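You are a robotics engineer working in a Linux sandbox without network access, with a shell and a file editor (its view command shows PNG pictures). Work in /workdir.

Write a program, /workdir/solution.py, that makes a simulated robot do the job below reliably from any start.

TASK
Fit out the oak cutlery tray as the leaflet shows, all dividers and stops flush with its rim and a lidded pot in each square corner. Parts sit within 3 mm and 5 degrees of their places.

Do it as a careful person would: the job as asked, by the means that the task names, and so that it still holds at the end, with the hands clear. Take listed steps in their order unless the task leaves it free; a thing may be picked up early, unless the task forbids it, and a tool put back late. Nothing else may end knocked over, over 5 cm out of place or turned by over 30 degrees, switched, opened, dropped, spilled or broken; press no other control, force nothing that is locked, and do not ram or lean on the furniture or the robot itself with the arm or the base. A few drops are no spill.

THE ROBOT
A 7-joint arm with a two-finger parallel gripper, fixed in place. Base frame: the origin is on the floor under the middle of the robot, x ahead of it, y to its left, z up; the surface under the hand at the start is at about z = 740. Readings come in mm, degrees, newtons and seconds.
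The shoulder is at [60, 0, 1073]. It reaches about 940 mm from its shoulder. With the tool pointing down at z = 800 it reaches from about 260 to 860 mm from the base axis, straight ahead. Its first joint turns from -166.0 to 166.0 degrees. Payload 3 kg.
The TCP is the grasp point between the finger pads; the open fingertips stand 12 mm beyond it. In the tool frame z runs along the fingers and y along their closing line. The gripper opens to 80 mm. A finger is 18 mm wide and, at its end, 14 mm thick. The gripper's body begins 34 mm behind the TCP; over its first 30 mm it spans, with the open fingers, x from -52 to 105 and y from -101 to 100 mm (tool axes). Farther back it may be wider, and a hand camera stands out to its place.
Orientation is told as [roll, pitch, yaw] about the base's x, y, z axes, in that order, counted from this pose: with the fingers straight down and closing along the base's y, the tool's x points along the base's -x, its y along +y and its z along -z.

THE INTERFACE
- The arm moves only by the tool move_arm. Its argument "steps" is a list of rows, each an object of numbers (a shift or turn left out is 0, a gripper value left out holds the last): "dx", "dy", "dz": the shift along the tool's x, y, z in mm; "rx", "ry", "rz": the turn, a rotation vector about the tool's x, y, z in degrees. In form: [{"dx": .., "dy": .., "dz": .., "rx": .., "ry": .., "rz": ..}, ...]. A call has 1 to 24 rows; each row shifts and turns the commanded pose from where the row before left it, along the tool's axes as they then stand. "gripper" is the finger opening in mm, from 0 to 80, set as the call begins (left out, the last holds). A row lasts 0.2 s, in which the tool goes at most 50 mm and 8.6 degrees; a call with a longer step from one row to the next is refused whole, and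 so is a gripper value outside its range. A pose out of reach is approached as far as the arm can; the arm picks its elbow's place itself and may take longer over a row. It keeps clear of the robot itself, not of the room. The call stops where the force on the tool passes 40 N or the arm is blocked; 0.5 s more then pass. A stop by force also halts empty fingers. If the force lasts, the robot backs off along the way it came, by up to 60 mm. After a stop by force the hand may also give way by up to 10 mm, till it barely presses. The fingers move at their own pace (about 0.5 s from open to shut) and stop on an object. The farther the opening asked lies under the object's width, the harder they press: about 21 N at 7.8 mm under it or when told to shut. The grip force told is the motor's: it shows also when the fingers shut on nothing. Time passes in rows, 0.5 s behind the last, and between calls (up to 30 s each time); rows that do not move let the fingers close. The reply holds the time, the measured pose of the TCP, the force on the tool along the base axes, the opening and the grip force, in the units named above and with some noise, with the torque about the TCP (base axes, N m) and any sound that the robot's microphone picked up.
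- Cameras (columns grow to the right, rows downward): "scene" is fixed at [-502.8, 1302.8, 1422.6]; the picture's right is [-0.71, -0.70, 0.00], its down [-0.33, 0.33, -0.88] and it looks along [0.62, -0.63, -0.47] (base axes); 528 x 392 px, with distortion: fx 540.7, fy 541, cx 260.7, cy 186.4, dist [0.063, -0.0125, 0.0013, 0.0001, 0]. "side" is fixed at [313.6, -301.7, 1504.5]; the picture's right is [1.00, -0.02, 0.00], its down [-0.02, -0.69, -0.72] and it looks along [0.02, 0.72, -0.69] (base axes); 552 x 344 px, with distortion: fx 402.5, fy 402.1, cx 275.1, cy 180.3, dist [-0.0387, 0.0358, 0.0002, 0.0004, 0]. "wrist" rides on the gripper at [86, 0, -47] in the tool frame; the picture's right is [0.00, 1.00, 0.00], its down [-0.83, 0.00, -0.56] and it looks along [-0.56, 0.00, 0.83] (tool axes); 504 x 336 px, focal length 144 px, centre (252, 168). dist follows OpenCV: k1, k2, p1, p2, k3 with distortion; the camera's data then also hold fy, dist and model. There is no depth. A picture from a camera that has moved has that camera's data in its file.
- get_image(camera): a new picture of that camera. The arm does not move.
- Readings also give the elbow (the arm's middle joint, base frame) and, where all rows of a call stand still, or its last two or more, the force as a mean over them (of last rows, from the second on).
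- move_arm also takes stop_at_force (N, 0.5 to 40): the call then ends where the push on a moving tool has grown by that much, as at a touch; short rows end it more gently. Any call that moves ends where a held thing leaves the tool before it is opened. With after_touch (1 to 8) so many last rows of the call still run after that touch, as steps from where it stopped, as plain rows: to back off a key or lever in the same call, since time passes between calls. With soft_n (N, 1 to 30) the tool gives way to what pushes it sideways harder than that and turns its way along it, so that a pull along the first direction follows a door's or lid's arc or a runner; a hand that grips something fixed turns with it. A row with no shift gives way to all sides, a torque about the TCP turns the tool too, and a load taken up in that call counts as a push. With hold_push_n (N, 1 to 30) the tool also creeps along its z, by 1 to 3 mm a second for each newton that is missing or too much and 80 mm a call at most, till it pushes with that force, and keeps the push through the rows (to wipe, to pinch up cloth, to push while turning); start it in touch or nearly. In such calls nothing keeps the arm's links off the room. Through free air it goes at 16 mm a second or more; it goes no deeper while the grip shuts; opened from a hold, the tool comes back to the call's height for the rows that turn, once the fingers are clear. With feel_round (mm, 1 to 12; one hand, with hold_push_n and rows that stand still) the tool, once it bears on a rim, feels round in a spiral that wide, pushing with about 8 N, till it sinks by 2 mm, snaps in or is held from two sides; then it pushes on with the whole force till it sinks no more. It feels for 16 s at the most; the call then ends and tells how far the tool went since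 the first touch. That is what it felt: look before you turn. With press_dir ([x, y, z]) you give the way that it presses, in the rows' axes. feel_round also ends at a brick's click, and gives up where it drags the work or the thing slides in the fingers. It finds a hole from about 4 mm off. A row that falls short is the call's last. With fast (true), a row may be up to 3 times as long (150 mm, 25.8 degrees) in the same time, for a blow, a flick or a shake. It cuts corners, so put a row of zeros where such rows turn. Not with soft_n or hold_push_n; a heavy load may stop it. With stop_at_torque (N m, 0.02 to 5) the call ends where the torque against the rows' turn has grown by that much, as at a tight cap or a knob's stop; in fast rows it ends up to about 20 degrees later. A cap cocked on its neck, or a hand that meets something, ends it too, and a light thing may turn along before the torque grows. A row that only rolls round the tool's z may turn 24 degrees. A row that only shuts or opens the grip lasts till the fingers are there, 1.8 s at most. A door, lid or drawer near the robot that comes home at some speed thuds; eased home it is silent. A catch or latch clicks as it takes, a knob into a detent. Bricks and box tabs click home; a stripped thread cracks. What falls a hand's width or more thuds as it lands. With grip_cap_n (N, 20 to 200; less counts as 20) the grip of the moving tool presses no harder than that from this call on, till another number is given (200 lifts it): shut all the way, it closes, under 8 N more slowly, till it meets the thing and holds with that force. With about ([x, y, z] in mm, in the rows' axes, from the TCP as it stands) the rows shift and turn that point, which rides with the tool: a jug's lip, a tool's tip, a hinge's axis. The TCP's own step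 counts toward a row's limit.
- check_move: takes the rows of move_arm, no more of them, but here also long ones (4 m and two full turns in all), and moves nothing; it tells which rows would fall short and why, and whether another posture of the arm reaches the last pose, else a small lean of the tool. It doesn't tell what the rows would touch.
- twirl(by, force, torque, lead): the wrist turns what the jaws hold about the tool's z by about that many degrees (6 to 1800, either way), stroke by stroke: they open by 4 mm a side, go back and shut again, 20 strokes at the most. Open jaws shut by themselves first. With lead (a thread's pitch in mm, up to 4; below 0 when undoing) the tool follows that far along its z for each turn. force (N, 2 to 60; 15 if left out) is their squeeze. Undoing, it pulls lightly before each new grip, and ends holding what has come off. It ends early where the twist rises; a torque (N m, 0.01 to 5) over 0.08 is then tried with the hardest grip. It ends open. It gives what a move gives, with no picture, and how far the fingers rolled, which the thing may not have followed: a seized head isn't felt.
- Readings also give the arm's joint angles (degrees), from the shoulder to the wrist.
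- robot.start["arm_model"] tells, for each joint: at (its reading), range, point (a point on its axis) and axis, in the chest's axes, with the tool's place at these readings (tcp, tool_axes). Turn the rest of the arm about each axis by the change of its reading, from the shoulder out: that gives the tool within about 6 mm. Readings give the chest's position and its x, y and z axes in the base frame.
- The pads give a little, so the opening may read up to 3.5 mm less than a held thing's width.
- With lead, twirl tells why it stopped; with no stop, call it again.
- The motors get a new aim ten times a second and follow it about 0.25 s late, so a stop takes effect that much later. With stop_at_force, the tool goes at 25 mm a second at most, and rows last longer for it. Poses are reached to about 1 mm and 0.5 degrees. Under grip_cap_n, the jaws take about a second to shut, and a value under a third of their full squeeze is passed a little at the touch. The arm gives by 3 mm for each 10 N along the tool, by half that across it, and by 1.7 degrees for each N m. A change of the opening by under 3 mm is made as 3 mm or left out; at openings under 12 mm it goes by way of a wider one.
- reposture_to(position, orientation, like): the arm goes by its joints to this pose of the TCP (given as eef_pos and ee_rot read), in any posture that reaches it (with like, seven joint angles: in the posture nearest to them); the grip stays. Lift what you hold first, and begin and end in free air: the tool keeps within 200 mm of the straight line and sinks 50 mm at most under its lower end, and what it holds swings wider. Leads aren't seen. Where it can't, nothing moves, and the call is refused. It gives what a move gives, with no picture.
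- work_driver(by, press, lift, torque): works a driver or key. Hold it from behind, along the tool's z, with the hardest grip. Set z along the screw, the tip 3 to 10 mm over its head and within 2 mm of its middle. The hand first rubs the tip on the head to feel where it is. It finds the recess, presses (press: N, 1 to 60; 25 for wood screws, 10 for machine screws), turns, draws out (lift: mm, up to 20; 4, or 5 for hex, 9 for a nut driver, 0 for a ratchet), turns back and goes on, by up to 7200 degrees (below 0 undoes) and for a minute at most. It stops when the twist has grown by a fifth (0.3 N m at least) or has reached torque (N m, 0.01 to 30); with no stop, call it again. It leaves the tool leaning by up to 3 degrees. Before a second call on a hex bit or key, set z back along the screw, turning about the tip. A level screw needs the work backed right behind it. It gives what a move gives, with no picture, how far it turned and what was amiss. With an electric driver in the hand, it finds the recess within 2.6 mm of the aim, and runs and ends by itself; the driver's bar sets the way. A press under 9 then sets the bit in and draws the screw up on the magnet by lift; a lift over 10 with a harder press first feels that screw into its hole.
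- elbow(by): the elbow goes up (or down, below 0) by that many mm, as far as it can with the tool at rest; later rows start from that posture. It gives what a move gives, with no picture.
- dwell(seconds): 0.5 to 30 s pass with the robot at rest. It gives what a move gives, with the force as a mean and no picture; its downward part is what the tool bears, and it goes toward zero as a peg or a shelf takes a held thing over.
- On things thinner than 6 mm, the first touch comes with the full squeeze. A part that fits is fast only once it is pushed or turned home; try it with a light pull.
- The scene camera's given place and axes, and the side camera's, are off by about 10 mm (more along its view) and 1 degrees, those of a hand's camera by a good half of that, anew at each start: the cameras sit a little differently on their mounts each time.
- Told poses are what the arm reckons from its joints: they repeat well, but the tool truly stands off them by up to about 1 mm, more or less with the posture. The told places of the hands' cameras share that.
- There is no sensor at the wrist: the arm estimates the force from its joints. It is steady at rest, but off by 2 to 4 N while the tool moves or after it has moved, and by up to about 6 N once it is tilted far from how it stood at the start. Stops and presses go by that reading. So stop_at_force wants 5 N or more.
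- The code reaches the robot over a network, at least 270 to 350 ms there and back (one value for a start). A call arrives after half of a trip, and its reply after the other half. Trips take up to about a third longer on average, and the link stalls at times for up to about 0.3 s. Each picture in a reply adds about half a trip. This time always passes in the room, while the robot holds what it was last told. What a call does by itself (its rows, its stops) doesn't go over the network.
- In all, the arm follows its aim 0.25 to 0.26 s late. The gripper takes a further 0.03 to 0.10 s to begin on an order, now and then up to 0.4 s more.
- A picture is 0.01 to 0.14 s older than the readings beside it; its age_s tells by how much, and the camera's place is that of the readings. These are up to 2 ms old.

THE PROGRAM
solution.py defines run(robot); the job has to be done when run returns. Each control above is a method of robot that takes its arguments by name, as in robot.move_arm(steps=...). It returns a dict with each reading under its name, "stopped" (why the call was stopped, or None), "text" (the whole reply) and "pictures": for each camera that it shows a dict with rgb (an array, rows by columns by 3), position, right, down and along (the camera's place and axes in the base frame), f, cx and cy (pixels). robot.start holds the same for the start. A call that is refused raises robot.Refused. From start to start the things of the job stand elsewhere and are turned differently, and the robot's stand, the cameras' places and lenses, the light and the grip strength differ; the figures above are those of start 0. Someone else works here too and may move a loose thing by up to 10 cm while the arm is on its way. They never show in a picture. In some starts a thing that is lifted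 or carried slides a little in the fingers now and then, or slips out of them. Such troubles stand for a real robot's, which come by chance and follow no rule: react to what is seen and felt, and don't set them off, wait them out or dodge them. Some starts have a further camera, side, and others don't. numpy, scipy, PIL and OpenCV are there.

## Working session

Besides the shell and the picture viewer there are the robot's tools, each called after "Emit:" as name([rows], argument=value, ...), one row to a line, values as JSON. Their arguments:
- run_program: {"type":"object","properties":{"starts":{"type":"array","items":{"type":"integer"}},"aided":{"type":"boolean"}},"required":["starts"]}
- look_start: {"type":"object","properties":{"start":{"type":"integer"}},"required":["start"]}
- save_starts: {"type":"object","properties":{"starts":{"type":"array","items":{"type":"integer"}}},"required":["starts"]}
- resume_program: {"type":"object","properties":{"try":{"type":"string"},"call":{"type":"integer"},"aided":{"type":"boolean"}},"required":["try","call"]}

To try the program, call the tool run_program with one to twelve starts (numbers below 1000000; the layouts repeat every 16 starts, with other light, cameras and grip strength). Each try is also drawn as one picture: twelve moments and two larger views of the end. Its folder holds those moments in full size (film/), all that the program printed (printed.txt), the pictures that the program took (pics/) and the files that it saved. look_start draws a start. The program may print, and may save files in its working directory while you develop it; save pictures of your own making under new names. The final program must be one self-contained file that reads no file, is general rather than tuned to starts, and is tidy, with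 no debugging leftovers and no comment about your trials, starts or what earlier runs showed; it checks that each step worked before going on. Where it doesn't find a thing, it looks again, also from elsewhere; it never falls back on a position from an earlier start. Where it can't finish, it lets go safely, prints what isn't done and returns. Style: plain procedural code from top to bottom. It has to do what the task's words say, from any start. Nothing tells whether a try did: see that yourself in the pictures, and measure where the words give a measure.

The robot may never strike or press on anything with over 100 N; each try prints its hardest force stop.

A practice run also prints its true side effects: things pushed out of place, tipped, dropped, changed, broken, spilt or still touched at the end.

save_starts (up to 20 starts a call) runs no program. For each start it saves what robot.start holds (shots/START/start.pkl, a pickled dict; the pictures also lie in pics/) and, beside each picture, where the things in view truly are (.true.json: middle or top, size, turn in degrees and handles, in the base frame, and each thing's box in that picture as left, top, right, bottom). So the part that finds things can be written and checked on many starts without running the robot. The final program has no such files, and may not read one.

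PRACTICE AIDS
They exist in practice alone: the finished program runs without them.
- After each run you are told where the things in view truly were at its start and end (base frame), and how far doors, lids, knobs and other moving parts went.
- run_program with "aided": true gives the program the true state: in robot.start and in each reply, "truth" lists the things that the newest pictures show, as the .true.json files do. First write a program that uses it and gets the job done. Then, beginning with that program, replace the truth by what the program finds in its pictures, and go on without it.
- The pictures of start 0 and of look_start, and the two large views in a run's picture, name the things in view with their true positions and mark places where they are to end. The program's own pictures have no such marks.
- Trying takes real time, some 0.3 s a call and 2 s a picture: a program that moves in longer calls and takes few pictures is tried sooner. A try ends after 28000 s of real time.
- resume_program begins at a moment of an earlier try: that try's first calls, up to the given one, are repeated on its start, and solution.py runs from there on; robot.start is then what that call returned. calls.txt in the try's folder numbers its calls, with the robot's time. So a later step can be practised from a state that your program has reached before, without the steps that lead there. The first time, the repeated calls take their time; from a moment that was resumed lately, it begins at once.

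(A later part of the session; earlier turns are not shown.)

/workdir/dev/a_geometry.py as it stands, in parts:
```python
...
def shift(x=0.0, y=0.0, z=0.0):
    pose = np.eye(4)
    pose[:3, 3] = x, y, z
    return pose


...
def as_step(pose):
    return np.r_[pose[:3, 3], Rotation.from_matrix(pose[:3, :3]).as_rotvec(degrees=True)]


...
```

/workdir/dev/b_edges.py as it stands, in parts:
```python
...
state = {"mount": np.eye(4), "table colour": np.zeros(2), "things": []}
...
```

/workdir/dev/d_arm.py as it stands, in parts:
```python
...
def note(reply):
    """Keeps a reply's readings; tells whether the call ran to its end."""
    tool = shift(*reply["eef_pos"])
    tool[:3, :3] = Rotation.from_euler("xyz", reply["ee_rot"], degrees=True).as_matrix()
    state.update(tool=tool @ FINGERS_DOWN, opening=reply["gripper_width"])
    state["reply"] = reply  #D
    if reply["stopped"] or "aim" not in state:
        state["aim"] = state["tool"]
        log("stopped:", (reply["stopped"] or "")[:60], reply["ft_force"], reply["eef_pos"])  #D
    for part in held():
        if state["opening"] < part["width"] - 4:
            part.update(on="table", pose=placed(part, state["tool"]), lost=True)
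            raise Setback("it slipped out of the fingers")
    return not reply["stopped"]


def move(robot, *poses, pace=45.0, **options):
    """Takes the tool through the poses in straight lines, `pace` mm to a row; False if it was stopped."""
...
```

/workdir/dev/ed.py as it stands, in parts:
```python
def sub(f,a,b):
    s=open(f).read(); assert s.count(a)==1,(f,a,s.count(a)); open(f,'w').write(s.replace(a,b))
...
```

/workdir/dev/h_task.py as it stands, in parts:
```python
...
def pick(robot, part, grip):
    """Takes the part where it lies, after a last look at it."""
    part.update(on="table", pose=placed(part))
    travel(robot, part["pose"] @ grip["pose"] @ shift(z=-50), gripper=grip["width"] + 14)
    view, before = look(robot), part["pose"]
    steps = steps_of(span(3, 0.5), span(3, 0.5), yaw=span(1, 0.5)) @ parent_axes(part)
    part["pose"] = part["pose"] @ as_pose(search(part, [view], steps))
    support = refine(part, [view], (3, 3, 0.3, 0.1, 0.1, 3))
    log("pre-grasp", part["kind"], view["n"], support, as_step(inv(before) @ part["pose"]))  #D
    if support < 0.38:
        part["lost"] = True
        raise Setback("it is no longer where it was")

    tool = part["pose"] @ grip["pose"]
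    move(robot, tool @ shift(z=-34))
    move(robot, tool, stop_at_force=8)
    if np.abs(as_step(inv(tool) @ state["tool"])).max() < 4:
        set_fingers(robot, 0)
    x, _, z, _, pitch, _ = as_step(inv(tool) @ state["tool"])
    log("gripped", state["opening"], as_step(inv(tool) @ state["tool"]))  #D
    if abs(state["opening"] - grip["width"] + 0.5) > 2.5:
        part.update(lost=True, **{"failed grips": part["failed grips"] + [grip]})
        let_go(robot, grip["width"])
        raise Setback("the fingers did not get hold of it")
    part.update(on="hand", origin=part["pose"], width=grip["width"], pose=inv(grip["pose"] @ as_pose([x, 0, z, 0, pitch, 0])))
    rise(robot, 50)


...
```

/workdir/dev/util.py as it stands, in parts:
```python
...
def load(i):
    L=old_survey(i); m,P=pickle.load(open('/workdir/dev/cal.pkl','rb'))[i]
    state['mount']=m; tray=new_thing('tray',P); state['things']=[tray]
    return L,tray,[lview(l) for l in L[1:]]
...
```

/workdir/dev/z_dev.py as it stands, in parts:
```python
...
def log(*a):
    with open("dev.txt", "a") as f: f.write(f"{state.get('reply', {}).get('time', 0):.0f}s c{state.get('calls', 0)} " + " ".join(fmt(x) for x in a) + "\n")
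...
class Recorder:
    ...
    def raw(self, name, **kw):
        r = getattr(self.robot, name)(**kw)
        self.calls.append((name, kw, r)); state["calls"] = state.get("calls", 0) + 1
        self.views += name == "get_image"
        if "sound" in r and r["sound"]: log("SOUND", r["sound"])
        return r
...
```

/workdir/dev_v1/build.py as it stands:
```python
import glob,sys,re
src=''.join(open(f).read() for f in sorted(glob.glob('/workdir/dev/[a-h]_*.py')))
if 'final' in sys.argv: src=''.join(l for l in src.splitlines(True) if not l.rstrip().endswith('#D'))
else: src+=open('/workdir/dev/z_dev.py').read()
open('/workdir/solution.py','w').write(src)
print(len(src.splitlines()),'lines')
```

```bash
cd /workdir/dev; cat f_again.py z_dev.py util.py bench.py calls.py ed.py; ls ../runs; ls ../runs | tail -3
```

```text
# ---------------------------------------------------------------- finding things again

BLURS, DIRECTIONS = (6.0, 3.0, 1.5, 0.8), 12
SIDES = [np.eye(4), turn(x=180), turn(x=90), turn(x=-90), turn(y=90), turn(y=-90)]


def find_tray_again(robot):
    """Finds the tray near where it was; what is in it has gone with it."""
    tray = state["tray"]
    found, views = spot_tray(robot, tray["pose"])
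    found["pose"] = found["pose"] @ turn(z=180 * (abs(heading(inv(tray["pose"]) @ found["pose"])) > 90))
    views += circle(robot, found["pose"], 240, 125)
    fits = []
    for pose in (tray["pose"], found["pose"]):
        tray["pose"] = shift(*pose[:2, 3], TABLE) @ turn(z=heading(pose))
        fits.append((fit_tray(tray, views, 12), tray["pose"]))
    support, tray["pose"] = max(fits, key=lambda fit: fit[0])
    log("tray again", [(s, as_step(p)) for s, p in fits])  #D
    if support < 0.35:
        raise Setback("the tray is nowhere to be seen")
    tray["lost"] = False


def clues(view, kind):
    """What a picture tells of a part in an unknown pose.

    These are the edges that no known thing accounts for (by blur and direction), how well
    the colour suits the part, and the depth from which on it would be hidden.
    """
    rows, columns = view["rgb"].shape[:2]
    logs = np.log(view["rgb"] + 8)
    gx, gy = (cv2.Sobel(logs, -1, *order, scale=1 / 4) for order in ((1, 0), (0, 1)))
    xx, yy, xy = ((a * b).sum(2) for a, b in ((gx, gx), (gy, gy), (gx, gy)))
    strength, angle = np.sqrt(xx + yy), np.arctan2(2 * xy, xx - yy) / 2
    uv, across = lattice(range(rows), range(columns))[:, ::-1].reshape(rows, columns, 2), np.dstack([np.cos(angle), np.sin(angle)])
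    ridge = (strength >= sample(strength, uv + across)) & (strength > sample(strength, uv - across))
    edges = ridge * strength ** 2 / (strength ** 2 + 0.2 ** 2)

    eye, rays = camera(view)[:3, 3], np.dstack([(uv[::2, ::2] - view["centre"]) / view["focal"], np.ones((rows, columns))[::2, ::2]])
    points = carry(camera(view), rays.reshape(-1, 3))
    hand = first_hit(view["tool"], hand_boxes(view["opening"]), eye, points, 3.0)
    depth = np.min([hand] + [first_hit(placed(t), SHAPES[t["kind"]]["boxes"], eye, points, -1.0) for t in known()], 0)
    lines = [outline(thing, view) for thing in known()]
    spots, normals = (np.concatenate([line[key] for line in lines]) for key in ("uv", "normal"))

    maps = []
    for direction in np.arange(DIRECTIONS) * np.pi / DIRECTIONS:
        normal, unexplained = np.array([np.cos(direction), np.sin(direction)]), np.ones((rows, columns), np.float32)
        for spot in spots[np.abs(normals @ normal) > 0.9]:
            ends = [np.rint(16 * (spot + side * normal[::-1] * [-3, 3])).astype(int).tolist() for side in (-1, 1)]
            cv2.line(unexplained, *ends, 0.0, 2, shift=4)
        own = (edges * unexplained * np.abs(across @ normal) ** 30).astype(np.float32)
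        maps.append([2.5 * b * (cv2.GaussianBlur(own, (0, 0), b) - cv2.GaussianBlur(own, (0, 0), 3 * b + 3)) for b in BLURS])
    logs = np.log(view["rgb"] + 4)
    colour = LOOKS.get(kind, LOOKS["plain"])[0](logs[..., 0] - logs[..., 2] - state["table colour"][0], logs[..., 1] - state["table colour"][1])
    return {"view": view, "edges": np.tanh(np.swapaxes(maps, 0, 1)), "colour": np.clip(colour, 0, 0.6) / 0.6 - 1,
            "depth": cv2.resize(depth.reshape(rays.shape[:2]), (columns, rows), interpolation=cv2.INTER_NEAREST)}


def edge_samples(kind):
    """Some 120 of a shape's edge points, evenly spread."""
    shape = SHAPES[kind]
    return {key: shape[key][::len(shape[key]) // 120].astype(np.float32) for key in ("point", "along", "face_a", "face_b")}


def carry_all(poses, points):
    return points @ poses[:, :3, :3].transpose(0, 2, 1) + poses[:, None, :3, 3]


def likeness(kind, poses, all_clues, heights, level):
    """How well a part in each of the poses accounts for the pictures, without sinking into anything."""
    shape, poses = edge_samples(kind), poses.astype(np.float32)
    point, score = shape["point"], np.zeros(len(poses))
    inner = point - 2.5 * (shape["face_a"] + shape["face_b"])
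    for clue in all_clues:
        view = clue["view"]
        to_camera = inv(camera(view)).astype(np.float32) @ poses
        eye = -(to_camera[:, None, :3, 3] @ to_camera[:, :3, :3])[:, 0]
        facing = np.any([eye @ face.T > (point * face).sum(1) for face in (shape["face_a"], shape["face_b"])], 0)
        q, d = carry_all(to_camera, point), shape["along"] @ to_camera[:, :3, :3].transpose(0, 2, 1)
        angle = np.arctan2(q[..., 0] * d[..., 2] - d[..., 0] * q[..., 2], d[..., 1] * q[..., 2] - q[..., 1] * d[..., 2])
        direction = np.rint(angle * DIRECTIONS / np.pi).astype(int) % DIRECTIONS
        for at, image, weight in ((q, None, 1.0), (carry_all(to_camera, inner[::2]), clue["colour"], 1.0)):
            u, v = np.moveaxis(np.rint(at[..., :2] / np.maximum(at[..., 2:], 1) * view["focal"] + view["centre"]).astype(int), -1, 0)
            seen = (u > 0) & (u < clue["depth"].shape[1]) & (v > 0) & (v < clue["depth"].shape[0])
            u, v = u * seen, v * seen
            seen &= at[..., 2] < clue["depth"][v, u]
            values = facing * clue["edges"][level][direction, v, u] if image is None else image[v, u]
            score += weight * (values * seen).sum(1) / len(point) / len(all_clues)
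    room = clearance(heights, carry_all(poses, inner))
    astray = (np.abs(carry(inv(state["site"]), poses[:, :3, 3])[:, :2] - [0, 70]) > [720, 280]).any(1)
    return score + np.clip(room, -10, 0).mean(1) / 10 - np.maximum(0, room.min(1) - 22) / 100 - astray


def scatter(kind, pose, spread, count, heights, random):
    """Poses in which a part that was last known at `pose` might have come to rest."""
    middle, scale = bounds(kind).mean(0), random.choice([0.15, 0.5, 1, 1.5], (count, 1))
    sides = np.array([side[:3, :3] for side in SIDES])[random.choice(6, count, p=[0.3, 0.1, 0.2, 0.2, 0.1, 0.1])]
    tilts = random.normal(size=(count, 3)) * [25, 600 / extent(kind)[0] + 8, 0] * random.choice([0, 0.4, 1], (count, 1))
    yaws = heading(pose) + random.normal(size=(count, 1)) * (20 + spread / 3 + 2000 / extent(kind)[0]) * scale
    poses = np.tile(np.eye(4), (count, 1, 1))
    poses[:, :3, :3] = (Rotation.from_euler("z", yaws, degrees=True) * Rotation.from_rotvec(tilts, degrees=True)).as_matrix() @ sides
    poses[:, :3, 3] = carry(pose, middle) + random.normal(size=(count, 3)) * spread * scale - poses[:, :3, :3] @ middle
    room = clearance(heights, carry_all(poses, edge_samples(kind)["point"])).min(1)
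    poses[:, 2, 3] += random.uniform(0, 18, count) * random.choice([0, 1], count) - room
    return poses


def jitter(kind, poses, size, random):
    """The poses, each changed at random by about `size` mm."""
    middle, (x, y, z) = bounds(kind).mean(0), extent(kind) / 2
    scale = np.r_[1 + x / 60, 1, 1, np.degrees(1 / np.array([max(y, z), x, x]))]
    steps = random.normal(size=(len(poses), 6)) * size * scale * random.choice([0.1, 1], (len(poses), 6))
    change = np.tile(np.eye(4), (len(poses), 1, 1))
    change[:, :3, :3] = Rotation.from_rotvec(steps[:, 3:], degrees=True).as_matrix()
    change[:, :3, 3] = steps[:, :3] + middle - change[:, :3, :3] @ middle
    return poses @ change


def variants(kind):
    """The turns that leave a part's bulk in place."""
    middle = np.array([0, 0, (LID_PLUG + LID_PLATE) / 2]) if kind == "lid" else bounds(kind).mean(0)
    turns = {"pot": SIDES, "lid": SIDES[:2]}.get(kind, SIDES[:2] + [turn(y=180), turn(z=180)])
    return [shift(*middle) @ pose @ shift(*-middle) for pose in turns]


def face_colours(part, views, face, points):
    """Warmth and brightness of points on a face (a frame with z outward), from the views that show them."""
    found = [np.zeros((0, 2))]
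    for view in views:
        eye = carry(inv(face), camera(view)[:3, 3])
        warmth, light, seen = colours(view, carry(face, points), others=known(part))
        found.append(np.c_[warmth, light][seen & (eye[2] > 0.2 * norm(eye))])
    return np.concatenate(found).T


def hollow(pot, views):
    """How much darker the pot's opening looks than its outside; a middling value if it is out of sight."""
    faces = [placed(pot) @ shift(z=POT / 2) @ side @ shift(z=POT / 2) for side in SIDES]
    points = lattice(span(25, 6.25), span(25, 6.25), [0])
    inside = face_colours(pot, views, faces[0], points[np.abs(points).max(1) < 15])[1]
    outside = np.concatenate([face_colours(pot, views, face, points[np.abs(points).max(1) > 24])[1] for face in faces])
    return np.median(outside) - np.median(inside) if len(inside) > 10 else 0.5


def knob(lid, views):
    """How much the end of the lid's knob looks like brass; a middling value if it is out of sight."""
    seen = face_colours(lid, views, placed(lid) @ shift(z=LID_TOP - 3), lattice(span(2, 2), span(2, 2), [0]))
    return np.clip(brass(*seen), 0, 1).mean() if seen.size else 0.5


def right_way_round(part, views):
    """How well the details suit the part's pose: a pot's hollow, a lid's knob, a divider's notches."""
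    def notch(x, heights):
        return max(slot_contrast(part, views, x, side, [(4, z) for z in heights], (0, 1, 0)) for side in (1, -1))

    kind, below, above = part["kind"], (7, 12, 15, 18), (26, 29, 32, 37)
    if kind in LONG:
        return notch(CROSS_Y, below) - notch(CROSS_Y, above)
    if kind == "cross":
        return sum(notch(x, above) - notch(x, below) for x in LANES)
    return part["pose"][2, 2] if kind == "stop" else {"pot": hollow, "lid": knob}[kind](part, views)


def locate(part, views, spread):
    """Searches the pictures for a lost part in any pose; tells whether it is found."""
    kind, random = part["kind"], np.random.default_rng(len(views) + int(spread))
    all_clues, heights = [clues(view, kind) for view in views], relief(part, cv2.erode)
    poses = np.concatenate([scatter(kind, part["pose"], spread, 24000, heights, random), [part["pose"]]])
    for level, (keep, size) in enumerate(((500, 9), (160, 5), (50, 2.5), (12, 1.2))):
        scores = np.concatenate([likeness(kind, some, all_clues, heights, level) for some in np.array_split(poses, 10)])
        best = np.argsort(-scores)[:keep]
        poses, scores = poses[best], scores[best]
        for _ in range(6 + 3 * level):
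            trials = jitter(kind, np.repeat(poses, 6, 0), size, random).reshape(keep, 6, 4, 4)
            results = likeness(kind, trials.reshape(-1, 4, 4), all_clues, heights, level).reshape(keep, 6)
            better = np.flatnonzero(results.max(1) > scores)
            poses[better], scores[better] = trials[better, results[better].argmax(1)], results[better].max(1)
    part["pose"] = poses[scores.argmax()]
    if kind != "pot":
        refine(part, views, (2, 2, 2, 3, 3, 3), (2, 2, 1.5, 1.5))
    best_pose, fits = part["pose"], []
    for variant in variants(kind):
        part["pose"] = best_pose @ variant
        fits.append((right_way_round(part, views), part["pose"]))
    log("   variants", [(s, p[2, 2]) for s, p in fits])  #D
    part["pose"] = max(fits, key=lambda fit: fit[0])[1]
    support = refine(part, views, (2, 2, 2, 3, 3, 3), (2, 2, 1.5, 1.5))
    log("   locate", np.sort(scores)[::-1][[0, 1, 2, -1]], support)  #D
    return scores.max() > 0.02 and support > 0.38


def find_again(robot, part):
    """Looks around the place where the part was lost, then farther afield, then on both sides of the tray."""
    def middle():
        return part["pose"] @ shift(*bounds(part["kind"]).mean(0))

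    part.update(on="table", pose=placed(part))
    last, tall = part["pose"], top(part) - TABLE + 90
    rise(robot, 20)
    sides = [(state["site"] @ shift(x), 300, 150) for x in (380, -380)]
    for place, height, spread in [(last, 220, 50), (last, 320, 150)] + sides:
        part["pose"] = place
        views = circle(robot, middle(), max(height, tall), 0.55 * height)
        log("again", part["kind"], views[0]["n"], as_step(place))  #D
        state["snapshots"] = state.get("snapshots", []) + [snapshot(part, views)]  #D
        found = locate(part, views, spread)
        if spread > 50 or norm((part["pose"] - place)[:2, 3]) > 80:
            views = circle(robot, middle(), max(220, top(part) - TABLE + 90), 120)
            state["snapshots"].append(snapshot(part, views))  #D
            found = locate(part, views, 20)
        log("found", found, as_step(part["pose"]), "up", part["pose"][2, 2], versus_truth(robot, part))  #D
        if found:
            part["lost"] = False
            return
    part["pose"] = last
    raise Setback("it is nowhere to be seen")


import pickle, os, sys, copy
np.set_printoptions(suppress=True, linewidth=220, precision=2)
DROP = 0.35
def fmt(a):
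    if isinstance(a, (float, np.floating)): return f"{a:.2f}"
    if isinstance(a, (list, tuple)): return "[" + " ".join(fmt(x) for x in a) + "]"
    if isinstance(a, np.ndarray) and a.ndim == 1: return "[" + " ".join(f"{x:.2f}" for x in a) + "]"
    return str(a)
def log(*a):
    with open("dev.txt", "a") as f: f.write(f"{state.get('reply', {}).get('time', 0):.0f}s c{state.get('calls', 0)} " + " ".join(fmt(x) for x in a) + "\n")
def snapshot(part, views):
    keys = ("mount", "table colour", "things", "tray", "site", "camera to tool")
    return copy.deepcopy(({k: state[k] for k in keys}, part, [v["n"] for v in views]))
def versus_truth(robot, part):
    name = {"cross": "cross", "stop": "stop", "pot": "walnut pot", "lid": "lid"}.get(part["kind"], "divider")
    c = carry(placed(part), bounds(part["kind"]).mean(0))
    for _, _, r in robot.calls[::-1][:12]:
        T = [t for t in r.get("truth") or [] if name in t["name"]]
        if T:
            t = min(T, key=lambda t: norm(np.array(t["centre"]) - c))
            return [t["name"], np.array(t["centre"]) - c, t["yaw"], t["tilt"]]
class Recorder:
    def __init__(self, robot):
        self.robot, self.start, self.Refused, self.calls, self.views = robot, robot.start, robot.Refused, [], 0
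        self.random = np.random.default_rng(int(robot.start["pictures"]["wrist"]["rgb"].sum()))
        self.countdown = None
    def count(self): return self.views
    def raw(self, name, **kw):
        r = getattr(self.robot, name)(**kw)
        self.calls.append((name, kw, r)); state["calls"] = state.get("calls", 0) + 1
        self.views += name == "get_image"
        if "sound" in r and r["sound"]: log("SOUND", r["sound"])
        return r
    def __getattr__(self, name):
        def call(**kw):
            if name == "move_arm" and DROP and held() and "gripper" not in kw and "stop_at_force" not in kw:
                part = held()[0]
                if "doom" not in part:
                    part["doom"] = int(self.random.integers(2, 45 if part["kind"] != "cross" else 25)) if self.random.random() < DROP else 10 ** 6
                rows = kw["steps"]
                if part["doom"] < len(rows):
                    k = part["doom"]; part["doom"] = 10 ** 6
                    if k: self.raw(name, steps=rows[:k])
                    r = self.raw(name, steps=rows[k:k + 2], gripper=part["width"] + 5)
                    log("INJECTED DROP", part["kind"], r["eef_pos"])
                    return self.raw(name, steps=[{}] * 3, gripper=0)
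                part["doom"] -= len(rows)
            return self.raw(name, **kw)
        return call
    def save(self):
        pickle.dump((self.start, self.calls), open("calls.pkl", "wb"))
        pickle.dump(state.get("snapshots", []), open("snapshots.pkl", "wb"))
import sys,pickle,glob,json,numpy as np,cv2
from PIL import Image
np.set_printoptions(suppress=True,linewidth=200,precision=2)
for f in sorted(glob.glob('/workdir/dev/[a-h]_*.py')): exec(compile(open(f).read(),f,'exec'))
exec(open('/workdir/dev/z_dev.py').read())
def log(*a): print(*[fmt(x) for x in a])
def tool_of(r):
    T=np.eye(4);T[:3,:3]=Rotation.from_euler('xyz',r['ee_rot'],degrees=True).as_matrix();T[:3,3]=r['eef_pos'];return T@FINGERS_DOWN
def lview(l): return make_view(l['pic'],tool_of(l['r']),l['r']['gripper_width'])
def draw(view,things,k=3,gain=1.3,box=None):
    im=cv2.resize(np.clip(view['rgb']*gain,0,255).astype('u1'),None,fx=k,fy=k,interpolation=cv2.INTER_CUBIC)
    for t in things:
        for u,v in outline(t,view)['uv']:
            cv2.circle(im,(int((u+.5)*k),int((v+.5)*k)),0 if k<3 else 1,(0,255,255),-1)
    return im if box is None else im[box[1]*k:box[3]*k,box[0]*k:box[2]*k]
def sheet(ims,cols,out='/workdir/dev/b.png'):
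    ims=[np.asarray(i) for i in ims];ims=[np.dstack([i]*3) if i.ndim==2 else i for i in ims]
    w=max(i.shape[1] for i in ims)+2;h=max(i.shape[0] for i in ims)+2
    M=Image.new('RGB',(w*cols,h*((len(ims)+cols-1)//cols)))
    for i,t in enumerate(ims):M.paste(Image.fromarray(t.astype('u1')),((i%cols)*w,(i//cols)*h))
    M.save(out)
def old_survey(i):
    return pickle.load(open(f'/workdir/runs/008_start{i}/log.pkl' if i<8 else f'/workdir/runs/009_start{i+16}/log.pkl','rb'))
def load(i):
    L=old_survey(i); m,P=pickle.load(open('/workdir/dev/cal.pkl','rb'))[i]
    state['mount']=m; tray=new_thing('tray',P); state['things']=[tray]
    return L,tray,[lview(l) for l in L[1:]]
KN={'cross':'cross','plain':'divider','stop':'stop','pot':'walnut pot','lid':'lid','leaflet':'leaflet'}
def truths(L):
    out={}
    for l in L:
        for t in (l.get('truth') or l['r'].get('truth') or []): out[(t['name'],tuple(t['centre']))]=t
    return list(out.values())
def err(t,TR):
    c=[x for x in TR if KN.get(t['kind'],'divider') in x['name']]
    if not c: return np.array([-1,-1.])
    x=min(c,key=lambda x:norm(np.array(x['centre'][:2])-t['pose'][:2,3]))
    return np.array([norm(np.array(x['centre'][:2])-t['pose'][:2,3]),wrap(heading(t['pose'])-x['yaw'],90)])
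def run_views(run):
    start,calls=pickle.load(open(f'/workdir/runs/{run}/calls.pkl','rb'))
    note(start) if 'aim' in state else (state.update(aim=np.eye(4)),note(start))
    if 'wrist' in start['pictures']: state["camera to tool"]=inv(make_view(start['pictures']['wrist'])['told'])@state['tool']
    V=[];op=80
    for k,(name,kw,r) in enumerate(calls):
        if name=='get_image':
            p=r['pictures'].get('wrist')
            if p is None: V.append(make_view(list(r['pictures'].values())[0])); continue
            v=make_view(p,opening=op); v['tool']=v['told']@state["camera to tool"]; v['n']=len(V); v['call']=k+1; V.append(v)
        elif 'gripper_width' in r: op=r['gripper_width']
    return V
def prep(run,T):
    V=run_views(run); state.update(mount=np.eye(4),things=[]); state['table colour']=np.zeros(2)
    tray=new_thing('tray',T); fit_tray(tray,V[2:3],24)
    calibrate(tray,V[:7]); state.update(tray=tray,things=[tray]); learn_table_colour(tray,V[:7])
    return V,tray
import re
def tray_of(run):
    l=[x for x in open(f'/workdir/runs/{run}/dev.txt') if re.search(r'c\d+ tray [0-9]',x)][-1]
    a=[np.array(g.split(),float) for g in re.findall(r'\[([^\]]*)\]',l)]
    return as_pose(a[0]),as_pose(a[1])
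def setup(run):
    m,T=tray_of(run); V=run_views(run); state.update(mount=m,things=[]); state['table colour']=np.zeros(2)
    tray=new_thing('tray',T); orient_tray(tray,V[:7]); state.update(tray=tray,things=[tray]); learn_table_colour(tray,V[:7])
    return V,tray
def rect(view,frame,hx,hy,cell,gain=1.2):
    pts,size=plan_points(frame,hx,hy,cell)
    uv,seen=pixels(view,carry(inv(camera(view)),pts))
    im=(sample(view['rgb'],uv,cv2.INTER_CUBIC)*seen[:,None]*gain).reshape(*size,3).transpose(1,0,2)[::-1].clip(0,255).astype('u1').copy()
    for k in span(max(hx,hy),20):
        c=(255,0,0) if k==0 else (0,160,255)
        x=int(round((k+hx)/cell)); y=int(round((hy-k)/cell))
        if 0<=x<im.shape[1]: im[::4,x]=c
        if 0<=y<im.shape[0]: im[y,::4]=c
    return im
def snap(run,k):
    V=run_views(run); S=pickle.load(open(f'/workdir/runs/{run}/snapshots.pkl','rb'))
    st,part,ns=S[k]; state.update(st); return part,[V[n] for n in ns],V
def crop(view,point,half=45,k=4,gain=1.6,things=(),gamma=1.0):
    u,v=pixels(view,carry(inv(camera(view)),[point]))[0][0].round().astype(int)
    im=draw(view,things,k=k,gain=gain)
    im=np.pad(im,((half*k,half*k),(half*k,half*k),(0,0)))
    u=np.clip(u,0,503);v=np.clip(v,0,335)
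    return (255*(im[v*k:(v+2*half)*k,u*k:(u+2*half)*k]/255)**gamma).astype('u1')
exec(open('util.py').read())
import time
from multiprocessing import Pool
out=[]
def log(*a): out.append(' '.join(fmt(x) for x in a))
def one(job):
    run,k=job; out.clear()
    S=pickle.load(open(f'/workdir/runs/{run}/snapshots.pkl','rb'))
    part,views,V=snap(run,k)
    start,calls=pickle.load(open(f'/workdir/runs/{run}/calls.pkl','rb'))
    class R: pass
    R.calls=calls[:views[-1]['call']]
    s=locate(part,views,50)
    vt=versus_truth(R,part)
    return f"{run} {k} {part['kind']} n{views[0]['n']} | {out[-1]} |{out[-2]} | up {part['pose'][2,2]:.2f} {fmt(vt[1:]) if vt else None}"
if __name__=='__main__':
    jobs=[]
    for a in sys.argv[1:]:
        if ':' in a: jobs+=[(a.split(':')[0],int(k)) for k in a.split(':')[1].split(',')]
        else:
            for d in sorted(glob.glob(f'/workdir/runs/{a}*')):
                run=d.split('/')[-1]; jobs+=[(run,k) for k,s in enumerate(pickle.load(open(d+'/snapshots.pkl','rb'))) if s[1]['lost']]
    with Pool(2) as P:
        for l in P.imap(one,jobs): print(l,flush=True)
import sys,pickle,numpy as np
np.set_printoptions(suppress=True,precision=1,linewidth=200)
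run,a,b=sys.argv[1],int(sys.argv[2]),int(sys.argv[3]); pat=sys.argv[4] if len(sys.argv)>4 else None
start,calls=pickle.load(open(f'/workdir/runs/{run}/calls.pkl','rb'))
n=0
for k,(name,kw,r) in enumerate(calls,1):
    if a<=k<=b:
        if name=='get_image':
            print(k,'image',n,[(t['centre'],t['yaw'],t['tilt']) for t in r.get('truth',[]) if pat and pat in t['name']])
        else:
            st=kw.get('steps',[])
            print(k,name,len(st),{x:y for x,y in kw.items() if x!='steps'},r['time'],r['eef_pos'],r['ee_rot'],r['gripper_width'],r['gripper_force'],r['ft_force'],(r['stopped'] or '')[:50],[ (x,r[x]) for x in r if 'sound' in x or 'heard' in x])
    n+=name=='get_image'
def sub(f,a,b):
    s=open(f).read(); assert s.count(a)==1,(f,a,s.count(a)); open(f,'w').write(s.replace(a,b))
def swap(f,name,new):
    """replace top-level def name by new text"""
    import re
    s=open(f).read(); m=re.search(r'^def %s\(.*?(?=^\S|\Z)'%name,s,re.S|re.M); assert m,name
    tail='\n\n' if m.end()<len(s) else ''
    open(f,'w').write(s[:m.start()]+new.strip('\n')+'\n'+tail+s[m.end():])
002_start1
003_start10
004_start10
005_start10
006_start10
007_start10
008_start0
008_start1
008_start2
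008_start3
008_start4
008_start5
008_start6
008_start7
009_start24
009_start25
009_start26
009_start27
009_start28
009_start29
009_start30
009_start31
010_start15
010_start24
010_start4
011_start10
012_start0
012_start1
012_start3
012_start5
012_start6
012_start7
013_start0
013_start1
013_start2
013_start4
013_start5
013_start7
014_start12
014_start13
014_start14
014_start15
014_start3
014_start6
014_start8
014_start9
014_start6
014_start8
014_start9
```

```bash
cd /workdir/runs; for s in 6 8; do echo == $s; grep -n -A14 "INJECTED" 014_start$s/dev.txt | cut -c1-230 | tail -n 60; done
```

```text
== 6
43:283s c162 INJECTED DROP plain [567.40 514.80 827.00]
44-288s c163 SETBACK plain it slipped out of the fingers
45-311s c176 again plain 40 [641.99 515.04 793.87 0.20 0.30 0.10]
46-311s c176    variants [[0.39 1.00] [-0.39 -1.00] [-0.05 -1.00] [0.05 1.00]]
47-311s c176    locate [0.12 0.12 0.12 0.11] 0.68
48-311s c176 found True [641.90 514.57 744.33 -0.09 -0.08 0.08] up 1.00 [plain divider [0.13 0.39 -0.33] -90.00 0]
49-311s c176 plan plain 85 [1 4 7 7 10 11 13 13]
50-327s c180 pre-grasp plain 44 0.72 [0.06 0.26 -0.04 -0.01 -0.02 0.12]
51-333s c183 gripped 8.00 [0.34 0.27 -0.44 0.00 -0.20 -0.00]
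52-348s c194    tray 0.61 [0.10 -0.16 0.32 0.05 0.03 -0.04]
53-348s c194    fits [[0.77 [-0.37 0.72 0.04]] [0.73 [-0.37 0.72 0.04]]]
54-348s c194 hover plain 47 0.77 [-0.37 0.33 0.72 0.13 0.04 0.11] 0.00 0
55-358s c201 settle 3 [0.14 0.18 0.62]
56-361s c204    fits [[0.76 [-0.17 -0.01 0.09]] [0.72 [-0.16 0.01 0.08]]]
57-361s c204 down 48 0.76 [-1.20 0.70 -1.00] 33.00 [33.60 33.58 33.69 33.66]
--
78:461s c263 INJECTED DROP right [563.30 328.90 849.40]
79-466s c264 SETBACK right it slipped out of the fingers
80-487s c277 again right 61 [638.17 331.63 816.24 0.20 0.11 2.00]
81-487s c277    variants [[0.75 1.00] [-0.75 -1.00] [-0.01 -1.00] [0.01 1.00]]
82-487s c277    locate [0.15 0.14 0.14 0.12] 0.75
83-487s c277 found True [638.53 366.53 758.67 -0.18 0.12 2.11] up 1.00 [housed divider [-0.58 -0.60 -0.67] -88.00 0]
84-487s c277 plan right 170 [1 4 6 7 9 11 11 12]
85-499s c281 pre-grasp right 65 0.80 [-0.04 -0.39 -0.03 0.06 0.02 -0.03]
86-503s c283 gripped 22.00 [-73.61 153.34 -92.96 -0.10 -0.75 -57.82]
87-506s c285 SETBACK right the fingers did not get hold of it
88-521s c298 again right 66 [638.51 366.14 758.64 -0.12 0.14 2.08]
89-521s c298    variants [[0.25 1.00] [-0.25 -1.00] [0.00 -1.00] [0.00 1.00]]
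90-521s c298    locate [0.14 0.14 0.14 0.12] 0.75
91-521s c298 found True [637.45 367.02 760.23 -0.48 0.66 1.82] up 1.00 [housed divider [0.30 -1.20 -2.22] -88.00 0]
92-521s c298 plan right 185 [4 7 7 9 9 11 11 12]
== 8
17:153s c78 INJECTED DROP cross [452.10 369.90 849.40]
18-159s c79 SETBACK cross it slipped out of the fingers
19-187s c93 again cross 24 [454.77 382.23 815.97 -0.03 0.03 78.60]
20-187s c93    variants [[1.84 1.00] [-1.84 -1.00] [-1.84 -1.00] [1.84 1.00]]
21-187s c93    locate [0.13 0.13 0.12 0.10] 0.63
22-187s c93 found True [460.91 372.27 790.28 -0.16 0.00 72.89] up 1.00 [cross divider [0.12 -0.32 -0.28] 73.00 0]
23-187s c93 plan cross 95 [0 4 6 9 11 12 13 15]
24-201s c97 pre-grasp cross 28 0.60 [-0.23 0.02 -0.06 -0.01 0.01 0.03]
25-205s c99 gripped 22.10 [66.65 -8.84 -1.03 -0.15 -0.06 29.92]
26-208s c101 SETBACK cross the fingers did not get hold of it
27-234s c114 again cross 29 [460.82 372.06 790.22 -0.17 -0.00 72.92]
28-234s c114    variants [[3.38 0.00] [-3.38 -0.00] [-3.38 -0.00] [3.38 0.00]]
29-234s c114    locate [0.16 0.15 0.08 0.03] 0.57
30-270s c127    variants [[3.37 0.00] [-3.37 -0.00] [-3.37 -0.00] [3.37 0.00]]
31-270s c127    locate [0.13 0.12 0.12 0.12] 0.53
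```

```bash
cd /workdir/dev; python3 calls.py 014_start6 275 287 | cut -c1-260; python3 calls.py 014_start8 92 101 | cut -c1-260; sed -n 92,140p ../runs/014_start6/dev.txt | cut -c1-200
```

```text
275 move_arm 16 {} 486.0 [652.3, 535.7, 982.3] [-0.3, -0.2, 124.2] 0.0 32.3 [-0.3, -0.4, -0.3]  []
276 dwell 0 {'seconds': 0.5} 487.3 [652.2, 535.9, 982.1] [-0.3, -0.2, 124.2] 0.0 32.6 [-0.3, -0.6, -0.4]  []
277 image 64 []
278 move_arm 24 {'gripper': np.float64(22.0)} 494.9 [650.3, 540.3, 978.7] [-0.4, -0.3, 113.8] 22.0 0.0 [-0.2, -1.3, 0.8]  []
279 move_arm 10 {'gripper': np.float64(22.0)} 497.9 [631.9, 519.2, 934.2] [-0.2, -0.5, 59.9] 22.0 0.1 [0.4, -1.7, -0.4]  []
280 dwell 0 {'seconds': 0.5} 499.2 [632.1, 519.3, 934.1] [-0.2, -0.5, 59.9] 22.0 0.1 [0.2, -1.6, -0.1]  []
281 image 65 []
282 move_arm 1 {} 500.6 [632.2, 519.6, 918.3] [-0.2, -0.5, 59.9] 22.0 0.0 [0.0, -0.4, 0.7]  []
283 move_arm 1 {'stop_at_force': 8} 502.8 [632.2, 519.6, 883.3] [-0.2, -0.5, 59.9] 22.0 0.0 [-0.6, -1.0, 0.0]  []
284 move_arm 3 {'gripper': np.float64(20.0)} 504.2 [632.3, 519.7, 883.6] [-0.2, -0.5, 59.9] 19.0 0.2 [-0.6, -0.8, 0.0]  []
285 move_arm 4 {} 505.8 [632.0, 519.1, 933.8] [-0.1, -0.5, 59.9] 19.0 0.1 [-0.5, -0.9, -0.9]  []
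286 move_arm 2 {} 507.0 [631.8, 519.5, 954.5] [-0.1, -0.5, 59.9] 19.0 0.0 [-0.1, -1.2, 0.1]  []
287 move_arm 12 {} 509.4 [633.3, 555.7, 988.0] [0.2, -0.7, 27.8] 19.0 0.0 [0.5, -1.5, 0.3]  []
92 dwell 0 {'seconds': 0.5} 186.7 [490.1, 319.6, 914.1] [0.2, -0.2, -170.7] 0.0 22.9 [0.6, 1.0, 1.9]  []
93 image 27 []
94 move_arm 24 {'gripper': np.float64(22.0)} 198.4 [446.0, 293.4, 917.9] [0.0, 0.0, 42.7] 22.1 0.0 [2.2, -0.1, 2.7]  []
95 move_arm 2 {'gripper': np.float64(22.0)} 199.6 [446.1, 293.7, 874.2] [0.0, 0.0, 43.0] 22.1 0.0 [0.1, 0.0, 2.5]  []
96 dwell 0 {'seconds': 0.5} 201.1 [445.8, 293.4, 873.7] [0.0, 0.1, 43.0] 22.1 0.1 [0.9, 0.0, 1.9]  []
97 image 28 []
98 move_arm 1 {} 202.6 [445.9, 293.0, 857.8] [0.0, 0.1, 42.9] 22.1 0.1 [0.4, -0.9, 2.4]  []
99 move_arm 1 {'stop_at_force': 8} 204.8 [445.7, 293.0, 823.4] [0.0, 0.0, 43.0] 22.1 0.1 [0.3, 0.6, 1.3]  []
100 move_arm 3 {'gripper': np.float64(20.0)} 206.3 [445.7, 292.8, 823.4] [0.0, 0.1, 43.0] 18.9 0.1 [0.3, 0.6, 1.3]  []
101 move_arm 4 {} 207.9 [446.1, 293.2, 873.8] [0.0, 0.0, 42.9] 18.9 0.0 [-0.2, -0.6, 0.5]  []
521s c298 plan right 185 [4 7 7 9 9 11 11 12]
532s c302 pre-grasp right 70 0.81 [0.95 0.06 -0.35 -0.03 0.00 -0.32]
536s c304 gripped 22.00 [-53.93 181.62 -99.90 -1.29 -0.18 8.41]
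539s c306 SETBACK right the fingers did not get hold of it
557s c319 again right 71 [638.39 367.10 759.87 -0.51 0.66 1.51]
557s c319    variants [[0.46 1.00] [-0.46 -1.00] [-0.01 -1.00] [0.01 1.00]]
557s c319    locate [0.15 0.15 0.15 0.13] 0.74
557s c319 found True [638.37 366.61 758.75 0.13 0.07 2.17] up 1.00 [housed divider [-0.40 -0.56 -0.75] -88.00 0]
557s c319 plan right 170 [6 7 9 9 11 11 12 12]
569s c323 pre-grasp right 75 0.73 [-0.65 -0.13 0.04 0.03 -0.01 0.08]
572s c325 gripped 22.00 [-96.37 129.91 -98.16 -1.05 -0.82 -44.36]
576s c327 SETBACK right the fingers did not get hold of it
591s c340 again right 76 [637.73 366.45 758.79 0.16 0.06 2.24]
591s c340    variants [[0.17 1.00] [-0.17 -1.00] [0.00 -1.00] [0.00 1.00]]
591s c340    locate [0.14 0.14 0.14 0.13] 0.71
591s c340 found True [638.55 365.67 757.26 0.04 -0.29 2.29] up 1.00 [housed divider [-0.44 0.35 0.74] -88.00 0]
591s c340 plan right 164 [7 9 9 11 11 12 12 13]
602s c344 pre-grasp right 80 0.83 [-0.61 -0.40 0.27 0.03 0.02 0.21]
606s c346 gripped 22.00 [-101.27 164.14 -109.99 -1.30 0.16 24.20]
609s c348 SETBACK right the fingers did not get hold of it
628s c361 again right 81 [637.96 365.24 757.53 0.07 -0.27 2.50]
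628s c361    variants [[0.78 1.00] [-0.78 -1.00] [0.00 -1.00] [0.00 1.00]]
628s c361    locate [0.18 0.18 0.18 0.15] 0.77
628s c361 found True [638.15 366.36 758.50 0.18 -0.04 2.21] up 1.00 [housed divider [-0.13 -0.29 -0.50] -88.00 0]
628s c361 plan right 168 [9 9 11 11 12 12 13 13]
643s c365 pre-grasp right 85 0.77 [-0.07 -0.43 -0.08 -0.04 -0.00 -0.03]
646s c367 gripped 22.00 [-74.09 135.76 -81.44 -1.49 -0.54 24.08]
649s c369 SETBACK right the fingers did not get hold of it
670s c382 again right 86 [638.09 365.93 758.41 0.13 -0.04 2.19]
670s c382    variants [[0.54 1.00] [-0.54 -1.00] [0.00 -1.00] [0.00 1.00]]
670s c382    locate [0.17 0.17 0.17 0.15] 0.63
670s c382 found True [637.89 363.00 757.64 -3.78 -0.08 2.33] up 1.00 [housed divider [0.17 1.55 0.40] -88.00 0]
670s c382 plan right 163 [9 11 11 13 13 13 13 15]
682s c386 pre-grasp right 90 0.42 [1.69 1.69 0.44 0.26 0.00 -0.55]
686s c388 gripped 22.00 [-132.06 87.88 -73.48 -1.93 -1.43 -28.39]
689s c390 SETBACK right the fingers did not get hold of it
703s c403 again right 91 [639.51 364.78 757.98 -3.51 -0.09 1.78]
703s c403    variants [[0.31 1.00] [-0.31 -1.00] [0.00 -1.00] [0.00 1.00]]
703s c403    locate [0.11 0.11 0.11 0.10] 0.72
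703s c403 found True [637.93 366.26 757.95 0.39 -0.21 2.33] up 1.00 [housed divider [0.15 -0.10 0.06] -88.00 0]
703s c403 plan right 166 [11 11 12 12 13 13 14 14]
716s c407 pre-grasp right 95 0.78 [-0.26 -0.21 0.24 -0.04 0.05 -0.04]
719s c409 gripped 22.00 [-66.29 99.16 -59.51 0.53 -0.34 39.29]
722s c411 SETBACK right the fingers did not get hold of it
743s c424 again right 96 [637.68 366.04 758.18 0.35 -0.16 2.29]
743s c424    variants [[0.70 1.00] [-0.70 -1.00] [0.02 -1.00] [-0.02 1.00]]
743s c424    locate [0.17 0.16 0.16 0.15] 0.73
743s c424 found True [638.00 366.29 758.51 0.03 -0.10 2.23] up 1.00 [housed divider [0.04 -0.28 -0.51] -88.00 0]
743s c424 plan right 170 [11 12 12 13 13 14 14 15]
```

```bash
cd /workdir/dev; python3 - <<'E'
from ed import *
sub('z_dev.py','''                    return self.raw(name, steps=[{}] * 3, gripper=0)''','''                    return {**self.raw(name, steps=[{}] * 3, gripper=0), "stopped": "injected drop"}''')
sub('d_arm.py','''    if reply["stopped"] or "aim" not in state:
        state["aim"] = state["tool"]
''','''    astray = np.abs(as_step(inv(state.setdefault("aim", state["tool"])) @ state["tool"])).max() > 8
    if reply["stopped"] or astray:
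        state["aim"] = state["tool"]
''')
sub('d_arm.py','''    return not reply["stopped"]
''','''    return not (reply["stopped"] or astray)
''')
sub('d_arm.py','''log("stopped:", (reply["stopped"] or "")[:60]''','''log("stopped:", (reply["stopped"] or "ASTRAY")[:60]''')
sub('h_task.py','''    move(robot, tool @ shift(z=-34))
    move(robot, tool, stop_at_force=8)
''','''    move(robot, tool @ shift(z=-40), tool, stop_at_force=8)
''')
E
python3 build.py; python3 - <<'E'
import pickle,glob,numpy as np
# largest mismatch between commanded and measured in normal natural runs, and the texts of stops
from collections import Counter
C=Counter()
for d in sorted(glob.glob('/workdir/runs/013*')):
    start,calls=pickle.load(open(d+'/calls.pkl','rb'))
    for n,kw,r in calls:
        if r.get('stopped'): C[r['stopped'][:110]]+=1
for k,v in C.most_common(12): print(v,k)
E
```

```text
1534 lines
7 stopped in row 3: the held thing left the tool; the commanded pose is now the measured one
5 stopped in row 4: the force on the tool changed by as much as was asked; the commanded pose now lies on the ro
1 stopped in row 12: the force on the tool changed by as much as was asked; the commanded pose now lies on the r
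1 stopped in row 11: the force on the tool changed by as much as was asked; the commanded pose now lies on the r
1 stopped in row 1: the arm was blocked; the commanded pose is now the measured one
1 stopped in row 18: the held thing left the tool; the commanded pose is now the measured one
1 stopped in row 4: the held thing left the tool; the commanded pose is now the measured one
1 stopped in row 20: the held thing left the tool; the commanded pose is now the measured one
1 stopped in row 1: the force on the tool changed by as much as was asked; the commanded pose now lies on the ro
1 stopped in row 16: the held thing left the tool; the commanded pose is now the measured one
```

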